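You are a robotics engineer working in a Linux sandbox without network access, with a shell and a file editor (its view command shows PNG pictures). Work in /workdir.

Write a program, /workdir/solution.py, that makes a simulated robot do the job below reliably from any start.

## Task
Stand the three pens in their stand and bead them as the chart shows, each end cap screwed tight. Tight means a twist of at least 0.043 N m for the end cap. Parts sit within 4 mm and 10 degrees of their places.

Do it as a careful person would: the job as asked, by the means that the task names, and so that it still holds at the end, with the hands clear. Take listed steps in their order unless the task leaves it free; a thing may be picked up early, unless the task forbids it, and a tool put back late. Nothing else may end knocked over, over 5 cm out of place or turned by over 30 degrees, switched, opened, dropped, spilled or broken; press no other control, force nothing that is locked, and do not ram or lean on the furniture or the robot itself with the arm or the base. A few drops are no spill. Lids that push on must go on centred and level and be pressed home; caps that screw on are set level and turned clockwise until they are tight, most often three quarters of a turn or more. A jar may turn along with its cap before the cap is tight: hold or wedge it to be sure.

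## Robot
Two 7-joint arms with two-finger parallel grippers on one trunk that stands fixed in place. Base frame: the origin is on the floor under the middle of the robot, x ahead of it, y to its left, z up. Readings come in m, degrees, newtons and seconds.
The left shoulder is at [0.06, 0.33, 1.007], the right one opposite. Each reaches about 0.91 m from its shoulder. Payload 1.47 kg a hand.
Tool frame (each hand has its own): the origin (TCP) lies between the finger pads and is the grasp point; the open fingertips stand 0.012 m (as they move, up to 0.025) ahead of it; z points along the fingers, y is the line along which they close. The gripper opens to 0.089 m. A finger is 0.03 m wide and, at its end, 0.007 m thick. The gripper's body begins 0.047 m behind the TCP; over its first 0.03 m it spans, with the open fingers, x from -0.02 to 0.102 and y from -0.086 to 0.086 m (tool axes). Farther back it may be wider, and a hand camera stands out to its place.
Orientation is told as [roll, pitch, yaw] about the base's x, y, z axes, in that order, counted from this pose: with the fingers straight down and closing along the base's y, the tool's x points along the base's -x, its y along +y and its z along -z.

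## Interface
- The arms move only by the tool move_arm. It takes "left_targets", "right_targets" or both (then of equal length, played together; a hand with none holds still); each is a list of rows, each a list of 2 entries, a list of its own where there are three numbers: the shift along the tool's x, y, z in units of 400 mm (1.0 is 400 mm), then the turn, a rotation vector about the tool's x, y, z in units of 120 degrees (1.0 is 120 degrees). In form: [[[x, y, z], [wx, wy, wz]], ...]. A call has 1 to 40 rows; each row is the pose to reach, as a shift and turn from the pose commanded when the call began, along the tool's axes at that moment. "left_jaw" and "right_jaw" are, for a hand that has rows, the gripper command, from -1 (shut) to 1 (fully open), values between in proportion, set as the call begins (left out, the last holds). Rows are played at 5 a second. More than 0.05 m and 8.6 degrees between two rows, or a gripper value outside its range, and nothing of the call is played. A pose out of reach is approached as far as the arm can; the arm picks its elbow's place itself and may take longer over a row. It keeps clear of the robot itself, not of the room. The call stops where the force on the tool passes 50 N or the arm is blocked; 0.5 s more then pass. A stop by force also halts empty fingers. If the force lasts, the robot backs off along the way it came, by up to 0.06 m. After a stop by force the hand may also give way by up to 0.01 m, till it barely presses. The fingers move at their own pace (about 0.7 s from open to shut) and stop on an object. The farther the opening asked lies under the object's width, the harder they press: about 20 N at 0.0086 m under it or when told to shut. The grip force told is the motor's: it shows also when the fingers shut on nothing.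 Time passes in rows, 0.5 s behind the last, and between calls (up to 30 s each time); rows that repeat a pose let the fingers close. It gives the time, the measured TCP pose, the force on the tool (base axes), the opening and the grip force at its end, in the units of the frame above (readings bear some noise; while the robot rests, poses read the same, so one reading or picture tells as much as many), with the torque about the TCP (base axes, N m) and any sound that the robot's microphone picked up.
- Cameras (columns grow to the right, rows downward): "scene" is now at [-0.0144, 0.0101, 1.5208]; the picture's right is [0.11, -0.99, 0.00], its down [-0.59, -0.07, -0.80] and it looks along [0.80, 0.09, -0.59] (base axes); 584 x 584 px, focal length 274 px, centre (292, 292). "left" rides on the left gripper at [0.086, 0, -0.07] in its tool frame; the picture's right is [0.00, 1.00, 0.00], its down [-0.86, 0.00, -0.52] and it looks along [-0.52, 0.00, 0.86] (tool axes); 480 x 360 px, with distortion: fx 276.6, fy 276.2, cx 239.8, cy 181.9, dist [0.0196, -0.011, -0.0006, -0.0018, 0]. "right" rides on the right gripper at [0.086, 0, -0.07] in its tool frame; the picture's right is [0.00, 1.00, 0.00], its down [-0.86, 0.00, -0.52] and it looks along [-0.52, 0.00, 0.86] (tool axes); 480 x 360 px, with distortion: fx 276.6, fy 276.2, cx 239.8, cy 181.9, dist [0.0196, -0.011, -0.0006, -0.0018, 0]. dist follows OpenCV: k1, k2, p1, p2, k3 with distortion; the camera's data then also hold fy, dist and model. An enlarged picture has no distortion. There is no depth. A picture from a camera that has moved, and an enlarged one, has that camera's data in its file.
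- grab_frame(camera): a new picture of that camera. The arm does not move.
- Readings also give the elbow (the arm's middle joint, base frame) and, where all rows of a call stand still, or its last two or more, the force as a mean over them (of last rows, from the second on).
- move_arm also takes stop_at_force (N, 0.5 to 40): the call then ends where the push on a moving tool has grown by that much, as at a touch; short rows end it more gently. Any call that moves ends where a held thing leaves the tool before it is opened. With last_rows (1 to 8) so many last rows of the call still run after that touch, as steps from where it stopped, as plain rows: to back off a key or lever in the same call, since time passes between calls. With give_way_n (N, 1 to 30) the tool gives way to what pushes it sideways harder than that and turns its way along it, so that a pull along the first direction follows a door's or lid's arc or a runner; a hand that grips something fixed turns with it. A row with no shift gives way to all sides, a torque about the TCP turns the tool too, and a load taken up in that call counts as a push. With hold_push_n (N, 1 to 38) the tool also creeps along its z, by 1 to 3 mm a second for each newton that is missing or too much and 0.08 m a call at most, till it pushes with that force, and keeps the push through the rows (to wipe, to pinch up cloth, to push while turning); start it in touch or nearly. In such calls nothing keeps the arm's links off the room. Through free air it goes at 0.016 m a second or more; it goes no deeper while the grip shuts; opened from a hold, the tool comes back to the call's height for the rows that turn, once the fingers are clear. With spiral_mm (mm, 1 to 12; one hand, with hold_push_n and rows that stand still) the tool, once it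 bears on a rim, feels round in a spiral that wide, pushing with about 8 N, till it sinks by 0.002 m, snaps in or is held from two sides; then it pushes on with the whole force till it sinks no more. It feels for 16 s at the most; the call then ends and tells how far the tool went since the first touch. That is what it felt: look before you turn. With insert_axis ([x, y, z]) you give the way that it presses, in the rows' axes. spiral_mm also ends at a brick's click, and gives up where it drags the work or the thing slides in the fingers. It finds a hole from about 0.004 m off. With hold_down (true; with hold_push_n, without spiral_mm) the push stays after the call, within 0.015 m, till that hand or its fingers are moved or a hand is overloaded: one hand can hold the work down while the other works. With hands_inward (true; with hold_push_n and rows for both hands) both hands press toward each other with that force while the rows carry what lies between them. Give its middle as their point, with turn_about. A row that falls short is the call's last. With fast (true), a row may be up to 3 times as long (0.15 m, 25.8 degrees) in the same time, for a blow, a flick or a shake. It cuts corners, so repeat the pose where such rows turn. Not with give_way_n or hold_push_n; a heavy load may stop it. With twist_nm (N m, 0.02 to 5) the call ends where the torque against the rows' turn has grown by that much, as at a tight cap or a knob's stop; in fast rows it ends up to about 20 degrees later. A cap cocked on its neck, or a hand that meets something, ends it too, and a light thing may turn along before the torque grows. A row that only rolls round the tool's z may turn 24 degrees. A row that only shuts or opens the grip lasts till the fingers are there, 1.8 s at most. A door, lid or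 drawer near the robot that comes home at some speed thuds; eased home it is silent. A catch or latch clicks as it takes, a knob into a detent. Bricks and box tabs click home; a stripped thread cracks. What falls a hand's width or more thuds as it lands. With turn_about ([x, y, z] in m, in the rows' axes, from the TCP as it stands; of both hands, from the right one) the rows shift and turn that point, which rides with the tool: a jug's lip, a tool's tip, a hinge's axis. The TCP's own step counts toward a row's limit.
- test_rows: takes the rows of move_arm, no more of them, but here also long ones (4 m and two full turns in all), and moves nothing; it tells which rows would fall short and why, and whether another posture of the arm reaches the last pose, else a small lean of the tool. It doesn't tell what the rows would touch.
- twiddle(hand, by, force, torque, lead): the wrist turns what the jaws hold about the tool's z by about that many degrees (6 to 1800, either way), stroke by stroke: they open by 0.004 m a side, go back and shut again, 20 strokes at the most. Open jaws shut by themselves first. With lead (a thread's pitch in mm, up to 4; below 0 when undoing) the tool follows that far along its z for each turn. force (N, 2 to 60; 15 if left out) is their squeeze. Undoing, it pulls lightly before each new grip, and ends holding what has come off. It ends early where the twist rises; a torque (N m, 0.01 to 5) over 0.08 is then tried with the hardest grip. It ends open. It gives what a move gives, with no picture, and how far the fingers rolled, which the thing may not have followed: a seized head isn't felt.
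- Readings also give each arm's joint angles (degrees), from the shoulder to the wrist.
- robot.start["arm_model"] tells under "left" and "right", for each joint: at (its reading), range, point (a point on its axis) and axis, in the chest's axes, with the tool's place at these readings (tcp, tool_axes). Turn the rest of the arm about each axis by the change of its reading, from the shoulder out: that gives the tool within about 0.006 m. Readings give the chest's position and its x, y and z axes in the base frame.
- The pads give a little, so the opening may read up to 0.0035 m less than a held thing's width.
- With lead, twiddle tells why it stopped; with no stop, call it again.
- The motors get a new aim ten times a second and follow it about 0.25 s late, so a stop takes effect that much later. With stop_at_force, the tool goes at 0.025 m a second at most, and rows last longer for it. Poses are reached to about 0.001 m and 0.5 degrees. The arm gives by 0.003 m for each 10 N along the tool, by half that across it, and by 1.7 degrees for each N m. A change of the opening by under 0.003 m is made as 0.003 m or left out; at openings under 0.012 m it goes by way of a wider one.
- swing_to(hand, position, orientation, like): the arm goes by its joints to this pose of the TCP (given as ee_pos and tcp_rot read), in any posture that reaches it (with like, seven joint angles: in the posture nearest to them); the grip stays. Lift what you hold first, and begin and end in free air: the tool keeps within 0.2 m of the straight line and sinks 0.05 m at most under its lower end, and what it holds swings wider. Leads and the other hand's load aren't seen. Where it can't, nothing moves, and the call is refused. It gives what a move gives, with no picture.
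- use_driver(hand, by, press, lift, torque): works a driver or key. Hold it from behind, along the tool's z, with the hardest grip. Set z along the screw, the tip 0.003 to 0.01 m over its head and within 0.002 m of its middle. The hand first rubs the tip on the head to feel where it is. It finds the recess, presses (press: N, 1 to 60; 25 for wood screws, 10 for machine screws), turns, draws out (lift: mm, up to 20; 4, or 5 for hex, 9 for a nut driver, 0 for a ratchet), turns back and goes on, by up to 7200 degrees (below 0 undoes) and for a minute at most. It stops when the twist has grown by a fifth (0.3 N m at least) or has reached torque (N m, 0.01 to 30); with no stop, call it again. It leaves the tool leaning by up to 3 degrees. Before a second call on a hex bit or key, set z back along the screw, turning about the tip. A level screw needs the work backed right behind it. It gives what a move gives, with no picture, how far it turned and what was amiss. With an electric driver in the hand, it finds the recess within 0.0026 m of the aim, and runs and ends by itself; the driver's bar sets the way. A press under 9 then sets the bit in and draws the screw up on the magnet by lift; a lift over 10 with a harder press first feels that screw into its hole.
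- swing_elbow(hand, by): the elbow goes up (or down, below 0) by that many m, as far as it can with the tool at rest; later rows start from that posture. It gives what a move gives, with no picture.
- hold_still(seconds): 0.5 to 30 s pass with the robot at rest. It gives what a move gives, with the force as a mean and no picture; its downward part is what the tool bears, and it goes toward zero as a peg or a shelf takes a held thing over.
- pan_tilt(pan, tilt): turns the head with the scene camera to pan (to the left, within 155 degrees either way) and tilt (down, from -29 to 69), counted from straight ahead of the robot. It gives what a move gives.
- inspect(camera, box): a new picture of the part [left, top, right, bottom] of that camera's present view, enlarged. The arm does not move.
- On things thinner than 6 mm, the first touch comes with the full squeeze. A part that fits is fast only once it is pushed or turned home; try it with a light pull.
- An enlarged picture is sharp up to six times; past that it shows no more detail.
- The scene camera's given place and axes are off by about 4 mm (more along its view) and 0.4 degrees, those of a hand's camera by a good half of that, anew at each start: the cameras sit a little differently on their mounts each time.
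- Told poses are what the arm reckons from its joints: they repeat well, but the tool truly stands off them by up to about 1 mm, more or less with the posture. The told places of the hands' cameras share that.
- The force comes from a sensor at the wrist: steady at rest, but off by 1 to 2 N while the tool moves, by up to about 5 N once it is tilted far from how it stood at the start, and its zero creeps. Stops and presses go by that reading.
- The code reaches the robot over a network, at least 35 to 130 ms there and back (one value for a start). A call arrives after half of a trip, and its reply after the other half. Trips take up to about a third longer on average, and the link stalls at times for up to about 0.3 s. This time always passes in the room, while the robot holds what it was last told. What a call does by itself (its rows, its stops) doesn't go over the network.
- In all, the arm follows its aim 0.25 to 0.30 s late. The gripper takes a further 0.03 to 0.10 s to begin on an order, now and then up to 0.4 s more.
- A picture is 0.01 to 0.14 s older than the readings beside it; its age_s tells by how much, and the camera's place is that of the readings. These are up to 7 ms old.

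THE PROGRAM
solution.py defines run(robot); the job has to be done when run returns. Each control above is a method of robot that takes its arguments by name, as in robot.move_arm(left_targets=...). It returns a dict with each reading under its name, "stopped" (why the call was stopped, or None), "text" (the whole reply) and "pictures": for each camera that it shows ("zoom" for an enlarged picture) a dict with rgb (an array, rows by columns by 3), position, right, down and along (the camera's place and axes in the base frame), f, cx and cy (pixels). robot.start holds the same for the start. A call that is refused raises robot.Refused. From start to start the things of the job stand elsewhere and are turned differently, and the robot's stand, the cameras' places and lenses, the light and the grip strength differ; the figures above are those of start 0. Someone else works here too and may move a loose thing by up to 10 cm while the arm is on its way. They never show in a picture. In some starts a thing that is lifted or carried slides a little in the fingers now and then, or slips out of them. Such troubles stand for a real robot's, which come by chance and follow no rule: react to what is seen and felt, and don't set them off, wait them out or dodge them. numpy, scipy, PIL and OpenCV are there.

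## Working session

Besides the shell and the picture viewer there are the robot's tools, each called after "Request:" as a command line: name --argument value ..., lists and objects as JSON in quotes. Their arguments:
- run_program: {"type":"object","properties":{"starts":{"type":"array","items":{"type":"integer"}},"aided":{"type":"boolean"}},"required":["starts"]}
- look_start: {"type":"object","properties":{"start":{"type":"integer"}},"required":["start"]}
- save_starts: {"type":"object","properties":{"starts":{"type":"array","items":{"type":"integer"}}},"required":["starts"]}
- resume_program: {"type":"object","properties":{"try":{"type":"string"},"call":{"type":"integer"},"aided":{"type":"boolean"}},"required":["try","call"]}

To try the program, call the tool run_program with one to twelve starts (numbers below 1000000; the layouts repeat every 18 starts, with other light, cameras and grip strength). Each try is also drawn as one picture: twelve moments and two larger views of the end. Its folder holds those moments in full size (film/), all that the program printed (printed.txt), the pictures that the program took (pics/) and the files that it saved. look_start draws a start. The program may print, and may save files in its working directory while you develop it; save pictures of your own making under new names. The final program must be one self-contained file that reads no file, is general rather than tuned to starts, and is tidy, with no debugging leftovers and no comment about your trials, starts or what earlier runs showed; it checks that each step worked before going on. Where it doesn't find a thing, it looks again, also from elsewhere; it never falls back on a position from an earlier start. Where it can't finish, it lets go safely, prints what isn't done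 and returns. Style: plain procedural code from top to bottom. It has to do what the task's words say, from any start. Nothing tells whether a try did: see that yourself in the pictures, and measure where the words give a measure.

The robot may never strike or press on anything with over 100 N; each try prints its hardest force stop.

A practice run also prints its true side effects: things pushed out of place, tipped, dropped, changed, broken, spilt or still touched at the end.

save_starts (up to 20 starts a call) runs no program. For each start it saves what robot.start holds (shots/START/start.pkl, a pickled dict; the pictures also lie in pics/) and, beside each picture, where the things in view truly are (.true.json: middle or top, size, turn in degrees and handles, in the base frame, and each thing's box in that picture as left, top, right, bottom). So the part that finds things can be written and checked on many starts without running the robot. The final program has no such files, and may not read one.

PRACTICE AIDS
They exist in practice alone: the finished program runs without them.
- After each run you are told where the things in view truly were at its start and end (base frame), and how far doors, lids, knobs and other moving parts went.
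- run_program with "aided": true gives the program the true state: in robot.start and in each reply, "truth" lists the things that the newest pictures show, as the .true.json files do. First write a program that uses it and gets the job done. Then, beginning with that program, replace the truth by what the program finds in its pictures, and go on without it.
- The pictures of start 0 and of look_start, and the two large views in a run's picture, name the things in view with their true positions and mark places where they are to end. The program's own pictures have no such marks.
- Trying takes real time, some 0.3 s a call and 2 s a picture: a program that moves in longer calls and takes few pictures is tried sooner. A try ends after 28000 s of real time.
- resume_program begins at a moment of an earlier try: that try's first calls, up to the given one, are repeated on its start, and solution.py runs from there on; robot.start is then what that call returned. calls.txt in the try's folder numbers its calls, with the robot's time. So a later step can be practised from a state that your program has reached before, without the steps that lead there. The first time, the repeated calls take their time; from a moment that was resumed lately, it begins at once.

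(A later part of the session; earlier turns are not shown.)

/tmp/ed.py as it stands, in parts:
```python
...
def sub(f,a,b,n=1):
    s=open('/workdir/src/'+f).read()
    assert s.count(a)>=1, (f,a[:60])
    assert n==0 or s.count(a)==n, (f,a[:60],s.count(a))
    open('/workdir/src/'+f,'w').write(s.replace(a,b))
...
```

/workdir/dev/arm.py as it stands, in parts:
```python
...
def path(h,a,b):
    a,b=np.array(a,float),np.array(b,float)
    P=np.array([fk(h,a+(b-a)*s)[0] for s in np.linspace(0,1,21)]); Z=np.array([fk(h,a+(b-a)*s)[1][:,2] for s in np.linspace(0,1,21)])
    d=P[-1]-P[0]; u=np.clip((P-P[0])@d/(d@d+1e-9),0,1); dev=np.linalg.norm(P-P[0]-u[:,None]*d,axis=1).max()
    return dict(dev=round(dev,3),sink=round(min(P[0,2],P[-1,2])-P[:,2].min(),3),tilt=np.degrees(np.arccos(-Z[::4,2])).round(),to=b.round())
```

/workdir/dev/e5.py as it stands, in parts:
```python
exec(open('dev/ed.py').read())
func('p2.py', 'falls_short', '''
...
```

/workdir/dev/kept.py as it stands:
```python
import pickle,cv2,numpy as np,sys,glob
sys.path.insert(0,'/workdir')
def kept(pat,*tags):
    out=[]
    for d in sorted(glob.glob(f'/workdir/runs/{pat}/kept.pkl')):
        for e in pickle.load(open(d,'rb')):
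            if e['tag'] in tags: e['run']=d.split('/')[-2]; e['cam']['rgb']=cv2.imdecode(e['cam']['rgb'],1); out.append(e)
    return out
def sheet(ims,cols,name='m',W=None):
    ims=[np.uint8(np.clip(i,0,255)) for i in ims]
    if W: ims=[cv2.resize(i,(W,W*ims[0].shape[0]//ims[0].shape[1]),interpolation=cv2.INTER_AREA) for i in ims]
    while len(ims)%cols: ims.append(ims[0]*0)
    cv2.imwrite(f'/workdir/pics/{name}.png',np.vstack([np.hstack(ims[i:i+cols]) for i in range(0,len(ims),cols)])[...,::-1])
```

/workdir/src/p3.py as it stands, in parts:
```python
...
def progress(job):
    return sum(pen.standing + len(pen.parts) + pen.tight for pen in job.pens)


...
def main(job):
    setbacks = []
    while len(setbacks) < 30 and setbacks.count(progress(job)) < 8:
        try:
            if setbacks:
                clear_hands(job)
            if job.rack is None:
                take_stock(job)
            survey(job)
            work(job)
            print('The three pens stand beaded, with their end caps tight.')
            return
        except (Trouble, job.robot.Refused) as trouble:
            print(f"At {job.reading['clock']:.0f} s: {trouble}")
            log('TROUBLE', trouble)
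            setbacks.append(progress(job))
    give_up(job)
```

Request:
run_program --starts '[200,190,194]'

```text
start 200: the program ran to its end; ended at 2241 s after 1501 calls; force stops 0; side effects: none; picture: runs/055_start200/film.png
truly, at the start (base frame, m): pen stand middle [0.798, -0.018, 0.771], turned -90.0 degrees; pink pen middle [0.753, 0.262, 0.771], turned 0.0 degrees; pink round bead middle [0.758, -0.328, 0.758], turned -79.0 degrees; gold spacer bead middle [0.579, 0.369, 0.754], turned 133.0 degrees; white cube bead middle [0.621, -0.333, 0.757], turned -90.0 degrees; gold spacer bead middle [0.798, -0.186, 0.754], turned -138.0 degrees; pink round bead middle [0.549, 0.148, 0.748], turned 101.0 degrees; teal pen middle [0.797, 0.262, 0.771], turned 0.0 degrees; gold spacer bead middle [0.703, -0.167, 0.754], turned -157.0 degrees; teal round bead middle [0.591, 0.319, 0.758], turned -80.0 degrees; yellow cube bead middle [0.673, -0.333, 0.757], turned -90.0 degrees; white round bead middle [0.656, -0.174, 0.758], turned 129.0 degrees; gold spacer bead middle [0.663, -0.128, 0.754], turned -48.0 degrees; purple pen middle [0.709, 0.262, 0.771], turned 0.0 degrees; purple round bead middle [0.673, -0.283, 0.758], turned -90.0 degrees; blue barrel bead middle [0.621, -0.283, 0.762], turned -90.0 degrees
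truly, at the end (base frame, m): pen stand middle [0.798, -0.015, 0.771], turned -90.0 degrees; pink pen middle [0.8, 0.051, 0.833], turned -14.0 degrees; pink round bead middle [0.801, 0.051, 0.846], turned -28.0 degrees; gold spacer bead middle [0.801, -0.083, 0.899], turned 107.0 degrees; pink round bead middle [0.802, 0.051, 0.895], turned 26.0 degrees; teal pen middle [0.796, -0.014, 0.833], turned -54.0 degrees; gold spacer bead middle [0.796, -0.013, 0.842], turned 54.0 degrees; teal round bead middle [0.796, -0.013, 0.855], turned -104.0 degrees; yellow cube bead middle [0.795, -0.013, 0.871], turned -77.0 degrees; white round bead middle [0.795, -0.012, 0.887], turned -167.0 degrees; gold spacer bead middle [0.794, -0.012, 0.899], turned -58.0 degrees; purple pen middle [0.799, -0.081, 0.833], turned 148.0 degrees; purple round bead middle [0.8, -0.081, 0.846], turned -75.0 degrees; blue barrel bead middle [0.8, -0.082, 0.866], turned -75.0 degrees; white round bead middle [0.801, -0.082, 0.886], turned -156.0 degrees; gold spacer bead middle [0.802, 0.051, 0.883], turned 34.0 degrees
At 80 s: inj pen [71 19 98]
At 110 s: the purple pen lay askew and has to be taken anew
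At 116 s: inj pen [79 17 98]
At 154 s: the purple pen lay askew and has to be taken anew
At 415 s: inj rod gold spacer
At 445 s: inj part [ 67 -20  93]
At 596 s: inj part [63  8 94]
At 691 s: inj part [62  8 79]
At 971 s: inj part [ 70 -17  80]
At 1007 s: inj part [ 69 -13  90]
At 1185 s: inj part [67  8 94]
At 1264 s: inj part [ 66 -16  88]
At 1297 s: inj part [70  2 86]
At 1404 s: inj part [62 -8 89]
At 1476 s: inj rod end cap
The three pens stand beaded, with their end caps tight.
done -0.471 [(6, True), (6, True), (5, True)]

start 190: the program ran to its end; ended at 2261 s after 1459 calls; force stops 0; side effects: none; picture: runs/055_start190/film.png
truly, at the start (base frame, m): pen stand middle [0.771, 0.027, 0.771], turned 94.0 degrees; pink pen middle [0.753, 0.312, 0.771], turned 0.0 degrees; pink round bead middle [0.73, -0.226, 0.758], turned 119.0 degrees; gold spacer bead middle [0.666, 0.168, 0.754], turned -16.0 degrees; white cube bead middle [0.621, -0.283, 0.757], turned -90.0 degrees; gold spacer bead middle [0.732, -0.103, 0.754], turned 66.0 degrees; pink round bead middle [0.624, 0.441, 0.748], turned -15.0 degrees; teal pen middle [0.797, 0.312, 0.771], turned 0.0 degrees; gold spacer bead middle [0.635, -0.079, 0.754], turned 112.0 degrees; teal round bead middle [0.617, 0.148, 0.758], turned -42.0 degrees; yellow cube bead middle [0.673, -0.283, 0.757], turned -90.0 degrees; white round bead middle [0.647, -0.167, 0.758], turned -10.0 degrees; gold spacer bead middle [0.71, -0.138, 0.754], turned -176.0 degrees; purple pen middle [0.709, 0.312, 0.771], turned 0.0 degrees; purple round bead middle [0.673, -0.233, 0.758], turned -90.0 degrees; blue barrel bead middle [0.621, -0.233, 0.762], turned -90.0 degrees
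truly, at the end (base frame, m): pen stand middle [0.769, 0.028, 0.771], turned 95.0 degrees; pink pen middle [0.76, 0.091, 0.833], turned -17.0 degrees; pink round bead middle [0.757, 0.09, 0.895], turned 121.0 degrees; gold spacer bead middle [0.759, 0.091, 0.859], turned 22.0 degrees; gold spacer bead middle [0.772, -0.035, 0.899], turned 75.0 degrees; pink round bead middle [0.759, 0.091, 0.846], turned -29.0 degrees; teal pen middle [0.767, 0.03, 0.833], turned 120.0 degrees; gold spacer bead middle [0.758, 0.09, 0.883], turned 128.0 degrees; teal round bead middle [0.767, 0.031, 0.855], turned -85.0 degrees; yellow cube bead middle [0.767, 0.032, 0.871], turned -58.0 degrees; white round bead middle [0.772, -0.035, 0.887], turned -25.0 degrees; gold spacer bead middle [0.766, 0.033, 0.899], turned 175.0 degrees; purple pen middle [0.773, -0.036, 0.833], turned -60.0 degrees; purple round bead middle [0.773, -0.035, 0.846], turned -113.0 degrees; blue barrel bead middle [0.773, -0.036, 0.866], turned -101.0 degrees; white round bead middle [0.766, 0.032, 0.887], turned -110.0 degrees
At 84 s: inj pen [69 20 98]
At 119 s: the purple pen lay askew and has to be taken anew
At 186 s: inj pen [60 22 98]
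At 279 s: inj pen [78 36 98]
At 316 s: the teal pen lay askew and has to be taken anew
At 548 s: inj part [ 67 -11  84]
At 580 s: inj part [67 17 80]
At 614 s: inj part [62 18 84]
At 691 s: inj part [ 62 -28  79]
At 831 s: inj rod pink round
At 905 s: inj rod end cap
At 1374 s: inj part [ 71 -14  79]
At 1708 s: inj part [ 67 -23  86]
At 1742 s: inj part [ 67 -24  86]
At 1852 s: inj part [ 62 -23  82]
The three pens stand beaded, with their end caps tight.
done -0.425 [(6, True), (6, True), (5, True)]

start 194: the program ran to its end; ended at 330 s after 224 calls; force stops 0; side effects: none; picture: runs/055_start194/film.png
truly, at the start (base frame, m): pen stand middle [0.798, -0.018, 0.771], turned -90.0 degrees; pink pen middle [0.753, 0.262, 0.771], turned 0.0 degrees; pink round bead middle [0.727, -0.369, 0.758], turned 158.0 degrees; gold spacer bead middle [0.535, 0.32, 0.744], turned 167.0 degrees; white cube bead middle [0.621, -0.333, 0.757], turned -90.0 degrees; gold spacer bead middle [0.821, -0.15, 0.754], turned -123.0 degrees; pink round bead middle [0.599, 0.198, 0.758], turned 9.0 degrees; teal pen middle [0.797, 0.262, 0.771], turned 0.0 degrees; gold spacer bead middle [0.632, -0.211, 0.754], turned -81.0 degrees; teal round bead middle [0.625, 0.293, 0.758], turned 142.0 degrees; yellow cube bead middle [0.673, -0.333, 0.757], turned -90.0 degrees; white round bead middle [0.643, -0.163, 0.758], turned -10.0 degrees; gold spacer bead middle [0.702, -0.142, 0.754], turned -24.0 degrees; purple pen middle [0.709, 0.262, 0.771], turned 0.0 degrees; purple round bead middle [0.673, -0.283, 0.758], turned -90.0 degrees; blue barrel bead middle [0.621, -0.283, 0.762], turned -90.0 degrees
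truly, at the end (base frame, m): pen stand middle [0.796, -0.032, 0.771], turned -92.0 degrees; pink pen middle [0.727, 0.35, 0.761], turned 156.0 degrees; pink round bead middle [0.727, -0.369, 0.758], turned 158.0 degrees; gold spacer bead middle [0.535, 0.32, 0.744], turned 167.0 degrees; white cube bead middle [0.621, -0.333, 0.757], turned -90.0 degrees; gold spacer bead middle [0.821, -0.15, 0.754], turned -123.0 degrees; pink round bead middle [0.599, 0.198, 0.758], turned 9.0 degrees; teal pen middle [0.623, 0.179, 0.755], turned -15.0 degrees; gold spacer bead middle [0.632, -0.211, 0.754], turned -81.0 degrees; teal round bead middle [0.625, 0.293, 0.758], turned 143.0 degrees; yellow cube bead middle [0.673, -0.333, 0.757], turned -90.0 degrees; white round bead middle [0.643, -0.163, 0.758], turned -10.0 degrees; gold spacer bead middle [0.702, -0.142, 0.754], turned -24.0 degrees; purple pen middle [0.794, -0.096, 0.833], turned -31.0 degrees; purple round bead middle [0.673, -0.283, 0.758], turned -90.0 degrees; blue barrel bead middle [0.621, -0.283, 0.762], turned -90.0 degrees
At 128 s: inj pen [78 26 98]
At 160 s: the teal pen lay askew and has to be taken anew
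At 167 s: inj pen [75 19 98]
At 196 s: the fingers missed the teal pen
At 231 s: the fingers missed the teal pen
At 268 s: the teal pen lay askew and has to be taken anew
At 274 s: inj pen [75 12 98]
At 303 s: the teal pen lay askew and has to be taken anew
Not done for the pink pen: stand it up, thread a pink round, thread a gold spacer, thread a white cube, thread a gold spacer, thread a pink round, screw its end cap tight
Not done for the teal pen: stand it up, thread a gold spacer, thread a teal round, thread a yellow cube, thread a white round, thread a gold spacer, screw its end cap tight
Not done for the purple pen: thread a purple round, thread a blue barrel, thread a white round, thread a gold spacer, screw its end cap tight
done -0.33 [(0, False), (0, False), (0, False)]
```

```bash
cd /workdir && python3 - <<'E'
exec(open('dev/ed.py').read())
sub('p3.py',"while len(setbacks) < 30 and setbacks.count(progress(job)) < 8:","while len(setbacks) < 40 and setbacks.count(progress(job)) < 12:")
E
python3 dev/final.py && cp final.py solution.py && python3 -c "import solution" && cp -r src src_056 && diff runs/052_start201/solution.py solution.py | grep -c '^[<>]'; grep -n "DBG\|keep(\|TEST" solution.py; uptime
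```

```text
unused top: {'run'}
unused attrs: set()
1460 lines
108
 17:52:20 up 20:05,  0 users,  load average: 0.02, 0.03, 0.03
```

Request:
run_program --starts '[208,209,210,211,212,213]'

```text
start 208: the program ran to its end; ended at 1701 s after 1067 calls; force stops 0; side effects: none; picture: runs/056_start208/film.png
truly, at the start (base frame, m): pen stand middle [0.771, 0.027, 0.771], turned 94.0 degrees; pink pen middle [0.753, 0.312, 0.771], turned 0.0 degrees; pink round bead middle [0.73, -0.226, 0.758], turned 119.0 degrees; gold spacer bead middle [0.666, 0.168, 0.754], turned -16.0 degrees; white cube bead middle [0.621, -0.283, 0.757], turned -90.0 degrees; gold spacer bead middle [0.732, -0.103, 0.754], turned 66.0 degrees; pink round bead middle [0.624, 0.441, 0.748], turned -15.0 degrees; teal pen middle [0.797, 0.312, 0.771], turned 0.0 degrees; gold spacer bead middle [0.635, -0.079, 0.754], turned 112.0 degrees; teal round bead middle [0.617, 0.148, 0.758], turned -42.0 degrees; yellow cube bead middle [0.673, -0.283, 0.757], turned -90.0 degrees; white round bead middle [0.647, -0.167, 0.758], turned -10.0 degrees; gold spacer bead middle [0.71, -0.138, 0.754], turned -176.0 degrees; purple pen middle [0.709, 0.312, 0.771], turned 0.0 degrees; purple round bead middle [0.673, -0.233, 0.758], turned -90.0 degrees; blue barrel bead middle [0.621, -0.233, 0.762], turned -90.0 degrees
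truly, at the end (base frame, m): pen stand middle [0.775, 0.03, 0.771], turned 94.0 degrees; pink pen middle [0.768, 0.094, 0.833], turned -19.0 degrees; pink round bead middle [0.768, 0.093, 0.846], turned 137.0 degrees; gold spacer bead middle [0.766, 0.092, 0.883], turned -2.0 degrees; gold spacer bead middle [0.777, -0.035, 0.899], turned 130.0 degrees; pink round bead middle [0.765, 0.092, 0.895], turned -49.0 degrees; teal pen middle [0.776, 0.032, 0.833], turned -39.0 degrees; gold spacer bead middle [0.776, 0.035, 0.899], turned 122.0 degrees; teal round bead middle [0.776, 0.033, 0.855], turned -48.0 degrees; yellow cube bead middle [0.776, 0.034, 0.871], turned -62.0 degrees; white round bead middle [0.777, -0.035, 0.887], turned 9.0 degrees; gold spacer bead middle [0.768, 0.093, 0.859], turned 165.0 degrees; purple pen middle [0.778, -0.035, 0.833], turned -31.0 degrees; purple round bead middle [0.778, -0.035, 0.846], turned -69.0 degrees; blue barrel bead middle [0.778, -0.035, 0.866], turned -81.0 degrees; white round bead middle [0.776, 0.034, 0.887], turned -115.0 degrees
The three pens stand beaded, with their end caps tight.

start 209: the program ran to its end; ended at 1599 s after 1046 calls; force stops 0; side effects: none; picture: runs/056_start209/film.png
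truly, at the start (base frame, m): pen stand middle [0.808, -0.021, 0.771], turned -91.0 degrees; pink pen middle [0.769, 0.26, 0.771], turned -1.0 degrees; pink round bead middle [0.759, -0.376, 0.758], turned -100.0 degrees; gold spacer bead middle [0.648, 0.234, 0.754], turned -179.0 degrees; white cube bead middle [0.625, -0.333, 0.757], turned -91.0 degrees; gold spacer bead middle [0.624, -0.137, 0.754], turned 134.0 degrees; pink round bead middle [0.545, 0.308, 0.748], turned 178.0 degrees; teal pen middle [0.813, 0.259, 0.771], turned -1.0 degrees; gold spacer bead middle [0.67, -0.228, 0.754], turned -81.0 degrees; teal round bead middle [0.555, 0.361, 0.748], turned -68.0 degrees; yellow cube bead middle [0.677, -0.334, 0.757], turned -91.0 degrees; white round bead middle [0.628, -0.183, 0.758], turned -91.0 degrees; gold spacer bead middle [0.617, -0.234, 0.754], turned -55.0 degrees; purple pen middle [0.725, 0.261, 0.771], turned -1.0 degrees; purple round bead middle [0.678, -0.284, 0.758], turned -91.0 degrees; blue barrel bead middle [0.626, -0.283, 0.762], turned -91.0 degrees
truly, at the end (base frame, m): pen stand middle [0.809, -0.02, 0.771], turned -93.0 degrees; pink pen middle [0.81, 0.045, 0.833], turned -17.0 degrees; gold spacer bead middle [0.809, 0.045, 0.859], turned -178.0 degrees; gold spacer bead middle [0.81, -0.017, 0.842], turned 145.0 degrees; pink round bead middle [0.808, 0.045, 0.895], turned -164.0 degrees; teal pen middle [0.81, -0.018, 0.833], turned -48.0 degrees; gold spacer bead middle [0.808, 0.045, 0.883], turned -38.0 degrees; teal round bead middle [0.811, -0.017, 0.855], turned -102.0 degrees; yellow cube bead middle [0.811, -0.016, 0.871], turned -68.0 degrees; white round bead middle [0.81, -0.088, 0.886], turned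 -92.0 degrees; gold spacer bead middle [0.811, -0.015, 0.899], turned -44.0 degrees; purple pen middle [0.808, -0.086, 0.833], turned -40.0 degrees; purple round bead middle [0.808, -0.087, 0.846], turned -84.0 degrees; blue barrel bead middle [0.809, -0.087, 0.866], turned -84.0 degrees; white round bead middle [0.811, -0.015, 0.887], turned 64.0 degrees; gold spacer bead middle [0.811, -0.088, 0.899], turned 19.0 degrees
The three pens stand beaded, with their end caps tight.

start 210: the program ran to its end; ended at 1709 s after 1128 calls; force stops 0; side effects: none; picture: runs/056_start210/film.png
truly, at the start (base frame, m): pen stand middle [0.79, 0.002, 0.771], turned 43.0 degrees; pink pen middle [0.753, 0.312, 0.771], turned 0.0 degrees; pink round bead middle [0.717, -0.23, 0.758], turned -178.0 degrees; gold spacer bead middle [0.565, 0.429, 0.744], turned 13.0 degrees; white cube bead middle [0.621, -0.283, 0.757], turned -90.0 degrees; gold spacer bead middle [0.626, -0.169, 0.754], turned 11.0 degrees; pink round bead middle [0.641, 0.442, 0.748], turned -80.0 degrees; teal pen middle [0.797, 0.312, 0.771], turned 0.0 degrees; gold spacer bead middle [0.634, -0.117, 0.754], turned -106.0 degrees; teal round bead middle [0.661, 0.197, 0.758], turned -54.0 degrees; yellow cube bead middle [0.673, -0.283, 0.757], turned -90.0 degrees; white round bead middle [0.659, -0.077, 0.758], turned -170.0 degrees; gold spacer bead middle [0.716, -0.156, 0.754], turned -23.0 degrees; purple pen middle [0.709, 0.312, 0.771], turned 0.0 degrees; purple round bead middle [0.673, -0.233, 0.758], turned -90.0 degrees; blue barrel bead middle [0.621, -0.233, 0.762], turned -90.0 degrees
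truly, at the end (base frame, m): pen stand middle [0.767, 0.012, 0.771], turned 54.0 degrees; pink pen middle [0.804, 0.065, 0.833], turned -17.0 degrees; pink round bead middle [0.803, 0.065, 0.846], turned -167.0 degrees; gold spacer bead middle [0.727, -0.036, 0.899], turned 17.0 degrees; white cube bead middle [0.803, 0.066, 0.871], turned -89.0 degrees; gold spacer bead middle [0.802, 0.066, 0.883], turned 0.0 degrees; pink round bead middle [0.802, 0.066, 0.895], turned -49.0 degrees; teal pen middle [0.765, 0.012, 0.833], turned -28.0 degrees; gold spacer bead middle [0.764, 0.013, 0.842], turned -133.0 degrees; teal round bead middle [0.764, 0.013, 0.855], turned -65.0 degrees; yellow cube bead middle [0.763, 0.013, 0.871], turned -92.0 degrees; white round bead middle [0.762, 0.013, 0.887], turned 160.0 degrees; gold spacer bead middle [0.803, 0.066, 0.859], turned -38.0 degrees; purple pen middle [0.727, -0.039, 0.833], turned -58.0 degrees; purple round bead middle [0.727, -0.038, 0.846], turned -94.0 degrees; blue barrel bead middle [0.727, -0.037, 0.866], turned -104.0 degrees
The three pens stand beaded, with their end caps tight.

start 211: the program ran to its end; ended at 1684 s after 1080 calls; force stops 0; side effects: none; picture: runs/056_start211/film.png
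truly, at the start (base frame, m): pen stand middle [0.798, 0.032, 0.771], turned -90.0 degrees; pink pen middle [0.753, 0.312, 0.771], turned 0.0 degrees; pink round bead middle [0.725, -0.283, 0.758], turned -90.0 degrees; gold spacer bead middle [0.638, 0.451, 0.744], turned -62.0 degrees; white cube bead middle [0.621, -0.283, 0.757], turned -90.0 degrees; gold spacer bead middle [0.71, -0.076, 0.754], turned -67.0 degrees; pink round bead middle [0.54, 0.232, 0.748], turned 12.0 degrees; teal pen middle [0.797, 0.312, 0.771], turned 0.0 degrees; gold spacer bead middle [0.621, -0.099, 0.754], turned 31.0 degrees; teal round bead middle [0.639, 0.151, 0.758], turned -153.0 degrees; yellow cube bead middle [0.673, -0.283, 0.757], turned -90.0 degrees; white round bead middle [0.795, -0.157, 0.758], turned -151.0 degrees; gold spacer bead middle [0.703, -0.136, 0.754], turned -121.0 degrees; purple pen middle [0.709, 0.312, 0.771], turned 0.0 degrees; purple round bead middle [0.673, -0.233, 0.758], turned -90.0 degrees; blue barrel bead middle [0.621, -0.233, 0.762], turned -90.0 degrees
truly, at the end (base frame, m): pen stand middle [0.799, 0.032, 0.771], turned -90.0 degrees; pink pen middle [0.797, 0.096, 0.833], turned -15.0 degrees; pink round bead middle [0.796, 0.095, 0.846], turned -39.0 degrees; gold spacer bead middle [0.801, -0.035, 0.899], turned -83.0 degrees; pink round bead middle [0.794, 0.095, 0.895], turned 0.0 degrees; teal pen middle [0.797, 0.031, 0.833], turned -17.0 degrees; gold spacer bead middle [0.796, 0.031, 0.842], turned 25.0 degrees; teal round bead middle [0.796, 0.031, 0.855], turned -137.0 degrees; yellow cube bead middle [0.795, 0.031, 0.871], turned -52.0 degrees; white round bead middle [0.794, 0.03, 0.887], turned -123.0 degrees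; gold spacer bead middle [0.796, 0.095, 0.859], turned -111.0 degrees; purple pen middle [0.8, -0.034, 0.833], turned -36.0 degrees; purple round bead middle [0.8, -0.035, 0.846], turned -82.0 degrees; blue barrel bead middle [0.8, -0.035, 0.866], turned 62.0 degrees; white round bead middle [0.8, -0.035, 0.887], turned -49.0 degrees; gold spacer bead middle [0.795, 0.095, 0.883], turned 125.0 degrees
At 1252 s: the right hand did not get to its place: stopped in row 4 (right hand): the held thing left the tool; the commanded pose is now the measured one
The three pens stand beaded, with their end caps tight.

start 212: the program ran to its end; ended at 1547 s after 987 calls; force stops 0; side effects: none; picture: runs/056_start212/film.png
truly, at the start (base frame, m): pen stand middle [0.798, -0.018, 0.771], turned -90.0 degrees; pink pen middle [0.753, 0.262, 0.771], turned 0.0 degrees; pink round bead middle [0.727, -0.369, 0.758], turned 158.0 degrees; gold spacer bead middle [0.535, 0.32, 0.744], turned 167.0 degrees; white cube bead middle [0.621, -0.333, 0.757], turned -90.0 degrees; gold spacer bead middle [0.821, -0.15, 0.754], turned -123.0 degrees; pink round bead middle [0.599, 0.198, 0.758], turned 9.0 degrees; teal pen middle [0.797, 0.262, 0.771], turned 0.0 degrees; gold spacer bead middle [0.632, -0.211, 0.754], turned -81.0 degrees; teal round bead middle [0.625, 0.293, 0.758], turned 142.0 degrees; yellow cube bead middle [0.673, -0.333, 0.757], turned -90.0 degrees; white round bead middle [0.643, -0.163, 0.758], turned -10.0 degrees; gold spacer bead middle [0.702, -0.142, 0.754], turned -24.0 degrees; purple pen middle [0.709, 0.262, 0.771], turned 0.0 degrees; purple round bead middle [0.673, -0.283, 0.758], turned -90.0 degrees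; blue barrel bead middle [0.621, -0.283, 0.762], turned -90.0 degrees
truly, at the end (base frame, m): pen stand middle [0.797, -0.006, 0.771], turned -90.0 degrees; pink pen middle [0.795, 0.058, 0.833], turned -15.0 degrees; gold spacer bead middle [0.797, -0.072, 0.899], turned 141.0 degrees; pink round bead middle [0.795, 0.057, 0.846], turned 10.0 degrees; teal pen middle [0.798, -0.009, 0.833], turned -45.0 degrees; gold spacer bead middle [0.793, 0.056, 0.883], turned -58.0 degrees; teal round bead middle [0.798, -0.01, 0.855], turned 106.0 degrees; yellow cube bead middle [0.798, -0.011, 0.871], turned -80.0 degrees; white round bead middle [0.799, -0.012, 0.887], turned -24.0 degrees; gold spacer bead middle [0.798, -0.01, 0.842], turned -27.0 degrees; purple pen middle [0.797, -0.071, 0.833], turned -33.0 degrees; purple round bead middle [0.797, -0.072, 0.846], turned -76.0 degrees; blue barrel bead middle [0.797, -0.072, 0.866], turned -76.0 degrees; white round bead middle [0.797, -0.072, 0.887], turned 41.0 degrees; gold spacer bead middle [0.794, 0.057, 0.859], turned 147.0 degrees; end cap middle [0.799, -0.012, 0.912], turned -118.0 degrees
The three pens stand beaded, with their end caps tight.

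start 213: the program ran to its end; ended at 1684 s after 1105 calls; force stops 0; side effects: none; picture: runs/056_start213/film.png
truly, at the start (base frame, m): pen stand middle [0.798, -0.018, 0.771], turned -90.0 degrees; pink pen middle [0.753, 0.262, 0.771], turned 0.0 degrees; pink round bead middle [0.74, -0.384, 0.758], turned -49.0 degrees; gold spacer bead middle [0.66, 0.172, 0.754], turned -85.0 degrees; white cube bead middle [0.621, -0.333, 0.757], turned -90.0 degrees; gold spacer bead middle [0.619, -0.228, 0.754], turned 15.0 degrees; pink round bead middle [0.543, 0.168, 0.749], turned -62.0 degrees; teal pen middle [0.797, 0.262, 0.771], turned 0.0 degrees; gold spacer bead middle [0.664, -0.153, 0.754], turned 95.0 degrees; teal round bead middle [0.59, 0.107, 0.758], turned -66.0 degrees; yellow cube bead middle [0.673, -0.333, 0.757], turned -90.0 degrees; white round bead middle [0.695, -0.193, 0.758], turned -1.0 degrees; gold spacer bead middle [0.763, -0.194, 0.754], turned -108.0 degrees; purple pen middle [0.709, 0.262, 0.771], turned 0.0 degrees; purple round bead middle [0.673, -0.283, 0.758], turned -90.0 degrees; blue barrel bead middle [0.621, -0.283, 0.762], turned -90.0 degrees
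truly, at the end (base frame, m): pen stand middle [0.8, -0.012, 0.771], turned -90.0 degrees; pink pen middle [0.799, 0.052, 0.833], turned -20.0 degrees; pink round bead middle [0.798, 0.052, 0.846], turned -18.0 degrees; gold spacer bead middle [0.796, 0.052, 0.883], turned -95.0 degrees; white cube bead middle [0.797, 0.052, 0.871], turned -66.0 degrees; gold spacer bead middle [0.804, -0.013, 0.842], turned -167.0 degrees; pink round bead middle [0.796, 0.051, 0.895], turned -59.0 degrees; teal pen middle [0.803, -0.013, 0.833], turned -68.0 degrees; gold spacer bead middle [0.798, -0.075, 0.899], turned 84.0 degrees; teal round bead middle [0.804, -0.013, 0.855], turned -83.0 degrees; yellow cube bead middle [0.805, -0.014, 0.871], turned -85.0 degrees; white round bead middle [0.806, -0.014, 0.887], turned -4.0 degrees; purple pen middle [0.799, -0.076, 0.833], turned -41.0 degrees; purple round bead middle [0.798, -0.076, 0.846], turned -86.0 degrees; blue barrel bead middle [0.798, -0.076, 0.866], turned -86.0 degrees; white round bead middle [0.798, -0.075, 0.887], turned -39.0 degrees
At 496 s: the fingers missed the end cap
At 771 s: the right hand was stopped on its way up: stopped in row 5 (right hand): the held thing left the tool; the commanded pose is now the measured one
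The three pens stand beaded, with their end caps tight.
```

```bash
cd /workdir; cmp solution.py final.py && echo same; wc -l solution.py; ls runs | tail -20
```

```text
same
1460 solution.py
052_start201
052_start202
052_start203
052_start204
052_start207
053_start186
053_start201
054_start192
054_start198
054_start199
054_start207
055_start190
055_start194
055_start200
056_start208
056_start209
056_start210
056_start211
056_start212
056_start213
```

Request:
run_program --starts '[214,215,216,217]'

```text
start 214: the program ran to its end; ended at 1528 s after 993 calls; force stops 0; side effects: none; picture: runs/057_start214/film.png
truly, at the start (base frame, m): pen stand middle [0.798, 0.032, 0.771], turned -90.0 degrees; pink pen middle [0.753, 0.312, 0.771], turned 0.0 degrees; pink round bead middle [0.735, -0.257, 0.758], turned -90.0 degrees; gold spacer bead middle [0.642, 0.136, 0.754], turned 39.0 degrees; white cube bead middle [0.621, -0.283, 0.757], turned -90.0 degrees; gold spacer bead middle [0.641, -0.095, 0.754], turned -176.0 degrees; pink round bead middle [0.574, 0.192, 0.758], turned -147.0 degrees; teal pen middle [0.797, 0.312, 0.771], turned 0.0 degrees; gold spacer bead middle [0.673, -0.133, 0.754], turned 26.0 degrees; teal round bead middle [0.541, 0.294, 0.748], turned 71.0 degrees; yellow cube bead middle [0.673, -0.283, 0.757], turned -90.0 degrees; white round bead middle [0.621, -0.133, 0.758], turned -90.0 degrees; gold spacer bead middle [0.756, -0.165, 0.754], turned -78.0 degrees; purple pen middle [0.709, 0.312, 0.771], turned 0.0 degrees; purple round bead middle [0.673, -0.233, 0.758], turned -90.0 degrees; blue barrel bead middle [0.621, -0.233, 0.762], turned -90.0 degrees
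truly, at the end (base frame, m): pen stand middle [0.8, 0.032, 0.771], turned -90.0 degrees; pink pen middle [0.797, 0.096, 0.833], turned -2.0 degrees; pink round bead middle [0.796, 0.095, 0.846], turned -56.0 degrees; gold spacer bead middle [0.795, 0.03, 0.899], turned 39.0 degrees; gold spacer bead middle [0.802, -0.036, 0.899], turned 167.0 degrees; pink round bead middle [0.794, 0.094, 0.895], turned -133.0 degrees; teal pen middle [0.798, 0.031, 0.833], turned -37.0 degrees; gold spacer bead middle [0.795, 0.094, 0.883], turned 47.0 degrees; teal round bead middle [0.797, 0.031, 0.855], turned 54.0 degrees; yellow cube bead middle [0.796, 0.03, 0.871], turned -58.0 degrees; white round bead middle [0.802, -0.036, 0.887], turned -115.0 degrees; gold spacer bead middle [0.796, 0.095, 0.859], turned -20.0 degrees; purple pen middle [0.801, -0.034, 0.833], turned -53.0 degrees; purple round bead middle [0.801, -0.035, 0.846], turned -96.0 degrees; blue barrel bead middle [0.801, -0.035, 0.866], turned -116.0 degrees; white round bead middle [0.795, 0.03, 0.887], turned 73.0 degrees
The three pens stand beaded, with their end caps tight.

start 215: the program ran to its end; ended at 1502 s after 999 calls; force stops 0; side effects: none; picture: runs/057_start215/film.png
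truly, at the start (base frame, m): pen stand middle [0.798, 0.032, 0.771], turned -90.0 degrees; pink pen middle [0.753, 0.312, 0.771], turned 0.0 degrees; pink round bead middle [0.764, -0.323, 0.758], turned 104.0 degrees; gold spacer bead middle [0.528, 0.322, 0.744], turned 158.0 degrees; white cube bead middle [0.621, -0.283, 0.757], turned -90.0 degrees; gold spacer bead middle [0.67, -0.108, 0.754], turned 33.0 degrees; pink round bead middle [0.533, 0.365, 0.748], turned 5.0 degrees; teal pen middle [0.797, 0.312, 0.771], turned 0.0 degrees; gold spacer bead middle [0.62, -0.085, 0.754], turned 147.0 degrees; teal round bead middle [0.645, 0.206, 0.758], turned 94.0 degrees; yellow cube bead middle [0.673, -0.283, 0.757], turned -90.0 degrees; white round bead middle [0.715, -0.095, 0.758], turned -136.0 degrees; gold spacer bead middle [0.765, -0.16, 0.754], turned -52.0 degrees; purple pen middle [0.709, 0.312, 0.771], turned 0.0 degrees; purple round bead middle [0.673, -0.233, 0.758], turned -90.0 degrees; blue barrel bead middle [0.621, -0.233, 0.762], turned -90.0 degrees
truly, at the end (base frame, m): pen stand middle [0.8, 0.03, 0.771], turned -90.0 degrees; pink pen middle [0.798, 0.094, 0.833], turned -11.0 degrees; gold spacer bead middle [0.799, -0.032, 0.899], turned 105.0 degrees; gold spacer bead middle [0.796, 0.028, 0.899], turned 36.0 degrees; pink round bead middle [0.796, 0.093, 0.895], turned 5.0 degrees; teal pen middle [0.798, 0.029, 0.833], turned -37.0 degrees; gold spacer bead middle [0.798, 0.029, 0.842], turned 158.0 degrees; teal round bead middle [0.798, 0.029, 0.855], turned 88.0 degrees; yellow cube bead middle [0.797, 0.028, 0.871], turned -63.0 degrees; white round bead middle [0.799, -0.032, 0.887], turned -158.0 degrees;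 gold spacer bead middle [0.798, 0.093, 0.859], turned -14.0 degrees; purple pen middle [0.8, -0.034, 0.833], turned -47.0 degrees; purple round bead middle [0.799, -0.034, 0.846], turned -92.0 degrees; blue barrel bead middle [0.8, -0.032, 0.866], turned -104.0 degrees; white round bead middle [0.796, 0.028, 0.887], turned -134.0 degrees; gold spacer bead middle [0.796, 0.093, 0.883], turned -25.0 degrees
The three pens stand beaded, with their end caps tight.

start 216: the program ran to its end; ended at 1567 s after 999 calls; force stops 0; side effects: none; picture: runs/057_start216/film.png
truly, at the start (base frame, m): pen stand middle [0.798, 0.082, 0.771], turned -90.0 degrees; pink pen middle [0.753, 0.362, 0.771], turned 0.0 degrees; pink round bead middle [0.753, -0.263, 0.758], turned 171.0 degrees; gold spacer bead middle [0.58, 0.356, 0.754], turned -146.0 degrees; white cube bead middle [0.621, -0.233, 0.757], turned -90.0 degrees; gold spacer bead middle [0.623, -0.092, 0.754], turned 70.0 degrees; pink round bead middle [0.58, 0.432, 0.758], turned 97.0 degrees; teal pen middle [0.797, 0.362, 0.771], turned 0.0 degrees; gold spacer bead middle [0.672, -0.081, 0.754], turned -6.0 degrees; teal round bead middle [0.662, 0.261, 0.758], turned 120.0 degrees; yellow cube bead middle [0.673, -0.233, 0.757], turned -90.0 degrees; white round bead middle [0.64, -0.059, 0.758], turned -6.0 degrees; gold spacer bead middle [0.673, -0.133, 0.754], turned -90.0 degrees; purple pen middle [0.709, 0.362, 0.771], turned 0.0 degrees; purple round bead middle [0.673, -0.183, 0.758], turned -90.0 degrees; blue barrel bead middle [0.621, -0.183, 0.762], turned -90.0 degrees
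truly, at the end (base frame, m): pen stand middle [0.799, 0.086, 0.771], turned -90.0 degrees; pink pen middle [0.798, 0.153, 0.833], turned -12.0 degrees; gold spacer bead middle [0.8, 0.091, 0.899], turned -153.0 degrees; gold spacer bead middle [0.797, 0.023, 0.899], turned 72.0 degrees; pink round bead middle [0.797, 0.156, 0.895], turned 75.0 degrees; teal pen middle [0.799, 0.088, 0.833], turned -36.0 degrees; teal round bead middle [0.799, 0.089, 0.855], turned 120.0 degrees; white round bead middle [0.797, 0.022, 0.887], turned -18.0 degrees; purple pen middle [0.798, 0.022, 0.833], turned -17.0 degrees; purple round bead middle [0.797, 0.022, 0.846], turned -33.0 degrees; blue barrel bead middle [0.797, 0.022, 0.866], turned -78.0 degrees; end cap middle [0.8, 0.091, 0.912], turned -174.0 degrees; end cap middle [0.796, 0.023, 0.912], turned -130.0 degrees; pen rest middle [0.752, 0.392, 0.761], turned -90.0 degrees; polishing cloth middle [0.918, -0.425, 0.758], its own corners [[0.826, -0.37, 0.751], [0.824, -0.438, 0.747], [0.995, -0.459, 0.741], [1.01, -0.359, 0.742]], 27% lying open
The three pens stand beaded, with their end caps tight.

start 217: the program ran to its end; ended at 1608 s after 1057 calls; force stops 0; side effects: none; picture: runs/057_start217/film.png
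truly, at the start (base frame, m): pen stand middle [0.775, -0.083, 0.771], turned 94.0 degrees; pink pen middle [0.753, 0.212, 0.771], turned 0.0 degrees; pink round bead middle [0.749, -0.33, 0.758], turned 130.0 degrees; gold spacer bead middle [0.657, 0.04, 0.754], turned 34.0 degrees; white cube bead middle [0.621, -0.383, 0.757], turned -90.0 degrees; gold spacer bead middle [0.687, -0.269, 0.754], turned -151.0 degrees; pink round bead middle [0.579, 0.046, 0.758], turned 100.0 degrees; teal pen middle [0.797, 0.212, 0.771], turned 0.0 degrees; gold spacer bead middle [0.638, -0.202, 0.754], turned -90.0 degrees; teal round bead middle [0.636, 0.153, 0.758], turned 30.0 degrees; yellow cube bead middle [0.673, -0.383, 0.757], turned -90.0 degrees; white round bead middle [0.672, -0.173, 0.758], turned 93.0 degrees; gold spacer bead middle [0.706, -0.216, 0.754], turned 10.0 degrees; purple pen middle [0.709, 0.212, 0.771], turned 0.0 degrees; purple round bead middle [0.673, -0.333, 0.758], turned -90.0 degrees; blue barrel bead middle [0.621, -0.333, 0.762], turned -90.0 degrees
truly, at the end (base frame, m): pen stand middle [0.771, -0.077, 0.771], turned 94.0 degrees; pink pen middle [0.765, -0.012, 0.833], turned -39.0 degrees; pink round bead middle [0.764, -0.012, 0.846], turned 143.0 degrees; gold spacer bead middle [0.764, -0.012, 0.859], turned 32.0 degrees; gold spacer bead middle [0.762, -0.011, 0.883], turned -149.0 degrees; pink round bead middle [0.762, -0.011, 0.895], turned 93.0 degrees; teal pen middle [0.77, -0.075, 0.833], turned -72.0 degrees; gold spacer bead middle [0.77, -0.075, 0.842], turned -120.0 degrees; teal round bead middle [0.77, -0.074, 0.855], turned -8.0 degrees; yellow cube bead middle [0.77, -0.074, 0.871], turned -98.0 degrees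; white round bead middle [0.773, -0.142, 0.887], turned 98.0 degrees; gold spacer bead middle [0.769, -0.073, 0.899], turned -11.0 degrees; purple pen middle [0.774, -0.142, 0.833], turned -47.0 degrees; purple round bead middle [0.773, -0.142, 0.846], turned -89.0 degrees; blue barrel bead middle [0.773, -0.142, 0.866], turned -108.0 degrees; white round bead middle [0.77, -0.073, 0.887], turned -68.0 degrees
At 806 s: the left hand was stopped on its way up: stopped in row 4 (left hand): the held thing left the tool; the commanded pose is now the measured one
The three pens stand beaded, with their end caps tight.
```

```bash
cd /workdir; cat dev/ends.py; ls runs/057_start214 runs/057_start214/film; for d in runs/056_* runs/057_*; do echo "== $d"; cat $d/printed.txt; done
```

```text
import sys; sys.path.insert(0,'/workdir/dev')
from kept import *
import glob,os,json
def pics(d):
    fs=sorted(glob.glob(f'{d}/pics/*_zoom.png'),key=lambda f:int(os.path.basename(f).split('_')[0]))
    calls=[l.split() for l in open(f'{d}/calls.txt')]
    ins=[int(c[0]) for c in calls if c[-1]=='inspect']
    return ins,fs,len(calls)
rows=[]
for d in sorted(glob.glob(f'/workdir/runs/{sys.argv[1]}')):
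    ins,fs,n=pics(d)
    caps=[f for k,(i,f) in enumerate(zip(ins,fs)) if k and i-ins[k-1]>70][-3:]
    cam=json.load(open(fs[-1].replace('.png','.json')))
    ims=[cv2.resize(cv2.imread(f)[...,::-1],(168,126),interpolation=cv2.INTER_AREA) for f in caps]
    while len(ims)<3: ims.append(np.zeros((126,168,3),np.uint8))
    last=cv2.imread(sorted(glob.glob(d+'/film/*.png'))[-1])[...,::-1]
    h=last.shape[0]/584
    crop=last[int(228*h):int(300*h),int(258*h):int(342*h)]
    e=cv2.resize(crop,(147,126),interpolation=cv2.INTER_CUBIC)
    row=np.ascontiguousarray(np.hstack(ims+[e])); cv2.putText(row,d[-3:],(2,14),0,0.5,(255,255,0),1)
    rows.append(row)
sheet(rows,2)
runs/057_start214:
calls.txt
film
film.png
pics
printed.txt
solution.py

runs/057_start214/film:
00_0s.png
01_44s.png
02_95s.png
03_155s.png
04_245s.png
05_381s.png
06_526s.png
07_687s.png
08_848s.png
09_1047s.png
10_1289s.png
11_1528s.png
== runs/056_start208
The three pens stand beaded, with their end caps tight.
== runs/056_start209
The three pens stand beaded, with their end caps tight.
== runs/056_start210
The three pens stand beaded, with their end caps tight.
== runs/056_start211
At 1252 s: the right hand did not get to its place: stopped in row 4 (right hand): the held thing left the tool; the commanded pose is now the measured one
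The three pens stand beaded, with their end caps tight.
== runs/056_start212
The three pens stand beaded, with their end caps tight.
== runs/056_start213
At 496 s: the fingers missed the end cap
At 771 s: the right hand was stopped on its way up: stopped in row 5 (right hand): the held thing left the tool; the commanded pose is now the measured one
The three pens stand beaded, with their end caps tight.
== runs/057_start214
The three pens stand beaded, with their end caps tight.
== runs/057_start215
The three pens stand beaded, with their end caps tight.
== runs/057_start216
The three pens stand beaded, with their end caps tight.
== runs/057_start217
At 806 s: the left hand was stopped on its way up: stopped in row 4 (left hand): the held thing left the tool; the commanded pose is now the measured one
The three pens stand beaded, with their end caps tight.
```

View /workdir/runs/057_start217/film.png

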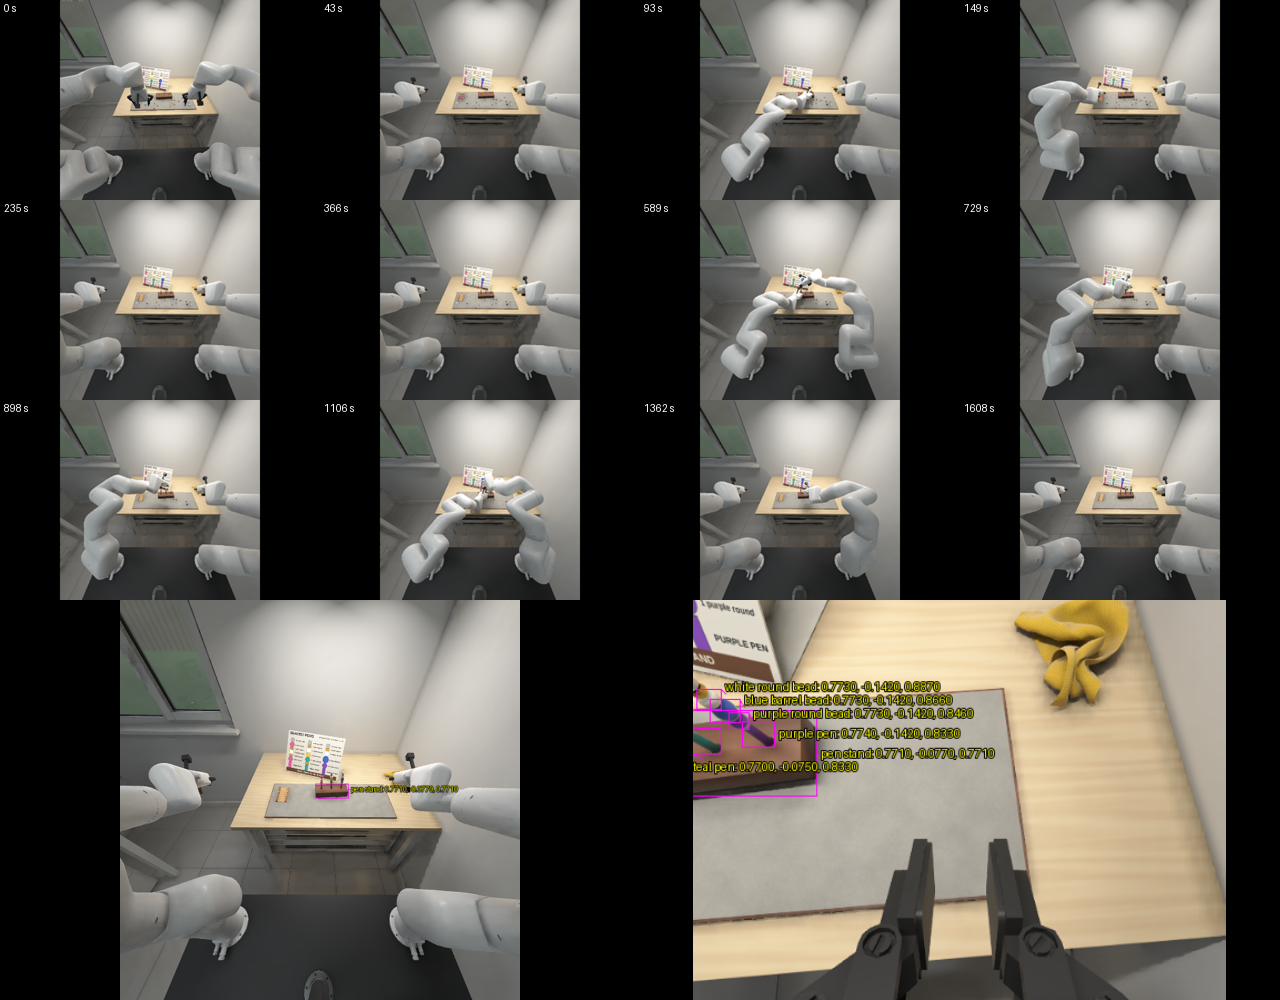

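```bash
cd /workdir; cat > dev/ends2.py <<'EOF'
import sys; sys.path.insert(0,'/workdir/dev')
import glob,os,json,cv2,numpy as np
def pics(d):
    fs=sorted(glob.glob(f'{d}/pics/*_zoom.png'),key=lambda f:int(os.path.basename(f).split('_')[0]))
    calls=[l.split() for l in open(f'{d}/calls.txt')]
    ins=[int(c[0]) for c in calls if c[-1]=='inspect']
    return ins,fs,len(calls)
for d in sorted(glob.glob('/workdir/runs/05[67]_*')):
    ins,fs,n=pics(d)
    print(d[-3:],n,len(ins),len(fs),ins[-14:])
EOF
python3 dev/ends2.py; python3 dev/ends.py '05[67]_*'; python3 -c "
import cv2; print(cv2.imread('/workdir/pics/m.png').shape)"; grep -n "^def " solution.py | tail -30
```

```text
208 1067 163 163 [881, 889, 894, 903, 906, 909, 910, 918, 923, 935, 946, 949, 950, 1054]
209 1046 149 149 [852, 860, 867, 877, 880, 883, 884, 892, 897, 909, 920, 923, 924, 1033]
210 1128 152 152 [941, 953, 956, 959, 960, 968, 977, 990, 1001, 1004, 1005, 1101, 1112, 1125]
211 1080 169 169 [899, 906, 907, 916, 919, 922, 923, 931, 940, 952, 963, 966, 967, 1067]
212 987 146 146 [807, 814, 815, 824, 827, 830, 831, 839, 848, 860, 871, 874, 875, 974]
213 1105 172 172 [918, 926, 935, 944, 947, 950, 951, 959, 964, 976, 987, 990, 991, 1092]
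214 993 149 149 [813, 821, 826, 835, 838, 841, 842, 850, 855, 867, 878, 881, 882, 980]
215 999 145 145 [809, 817, 825, 834, 837, 840, 841, 849, 858, 870, 881, 884, 885, 986]
216 999 145 145 [815, 823, 828, 837, 840, 843, 844, 852, 860, 872, 883, 886, 887, 986]
217 1057 157 157 [861, 869, 874, 883, 886, 889, 890, 898, 905, 918, 929, 932, 933, 1044]
(630, 1302, 3)
1040:def grasps(job, hand, part, tilts):
1059:def grasp_part(job, hand, part, grasp):
1064:def relay(job, hand, part):
1099:def likeliest(job, kind):
1107:def take_part(job, kind, tilt, hands):
1133:def held_foot(job, hand, kind):
1144:def lower(job, hand, pen, kind, tip, aim, axes, depth):
1157:def lower_onto_rod(job, hand, pen, kind, axes, depth, enough):
1178:def thread(job, pen, kind):
1192:def stroke_range(job, hand, pen, holder_axes):
1201:def stroke(job, hand, pen, cap, twist):
1219:def screw(job, hand, pen, point, azimuths):
1234:def cap_pen(job, pen):
1261:def capping_reach(stand, pen, hand):
1271:def out_of_reach(job, stand):
1276:def out_of_place(job, stand):
1282:def dragged(stand, pen, shift):
1289:def crowding(job, stand):
1298:def move_aside(job, part):
1304:def make_way(job, stand):
1311:def shift_stand(job, fault):
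1338:def free_part(job, part):
1349:def begin(robot):
1365:def take_stock(job):
1384:def clear_hands(job):
1395:def next_pen(job):
1405:def work(job):
1420:def progress(job):
1424:def give_up(job):
1443:def run(robot):
```

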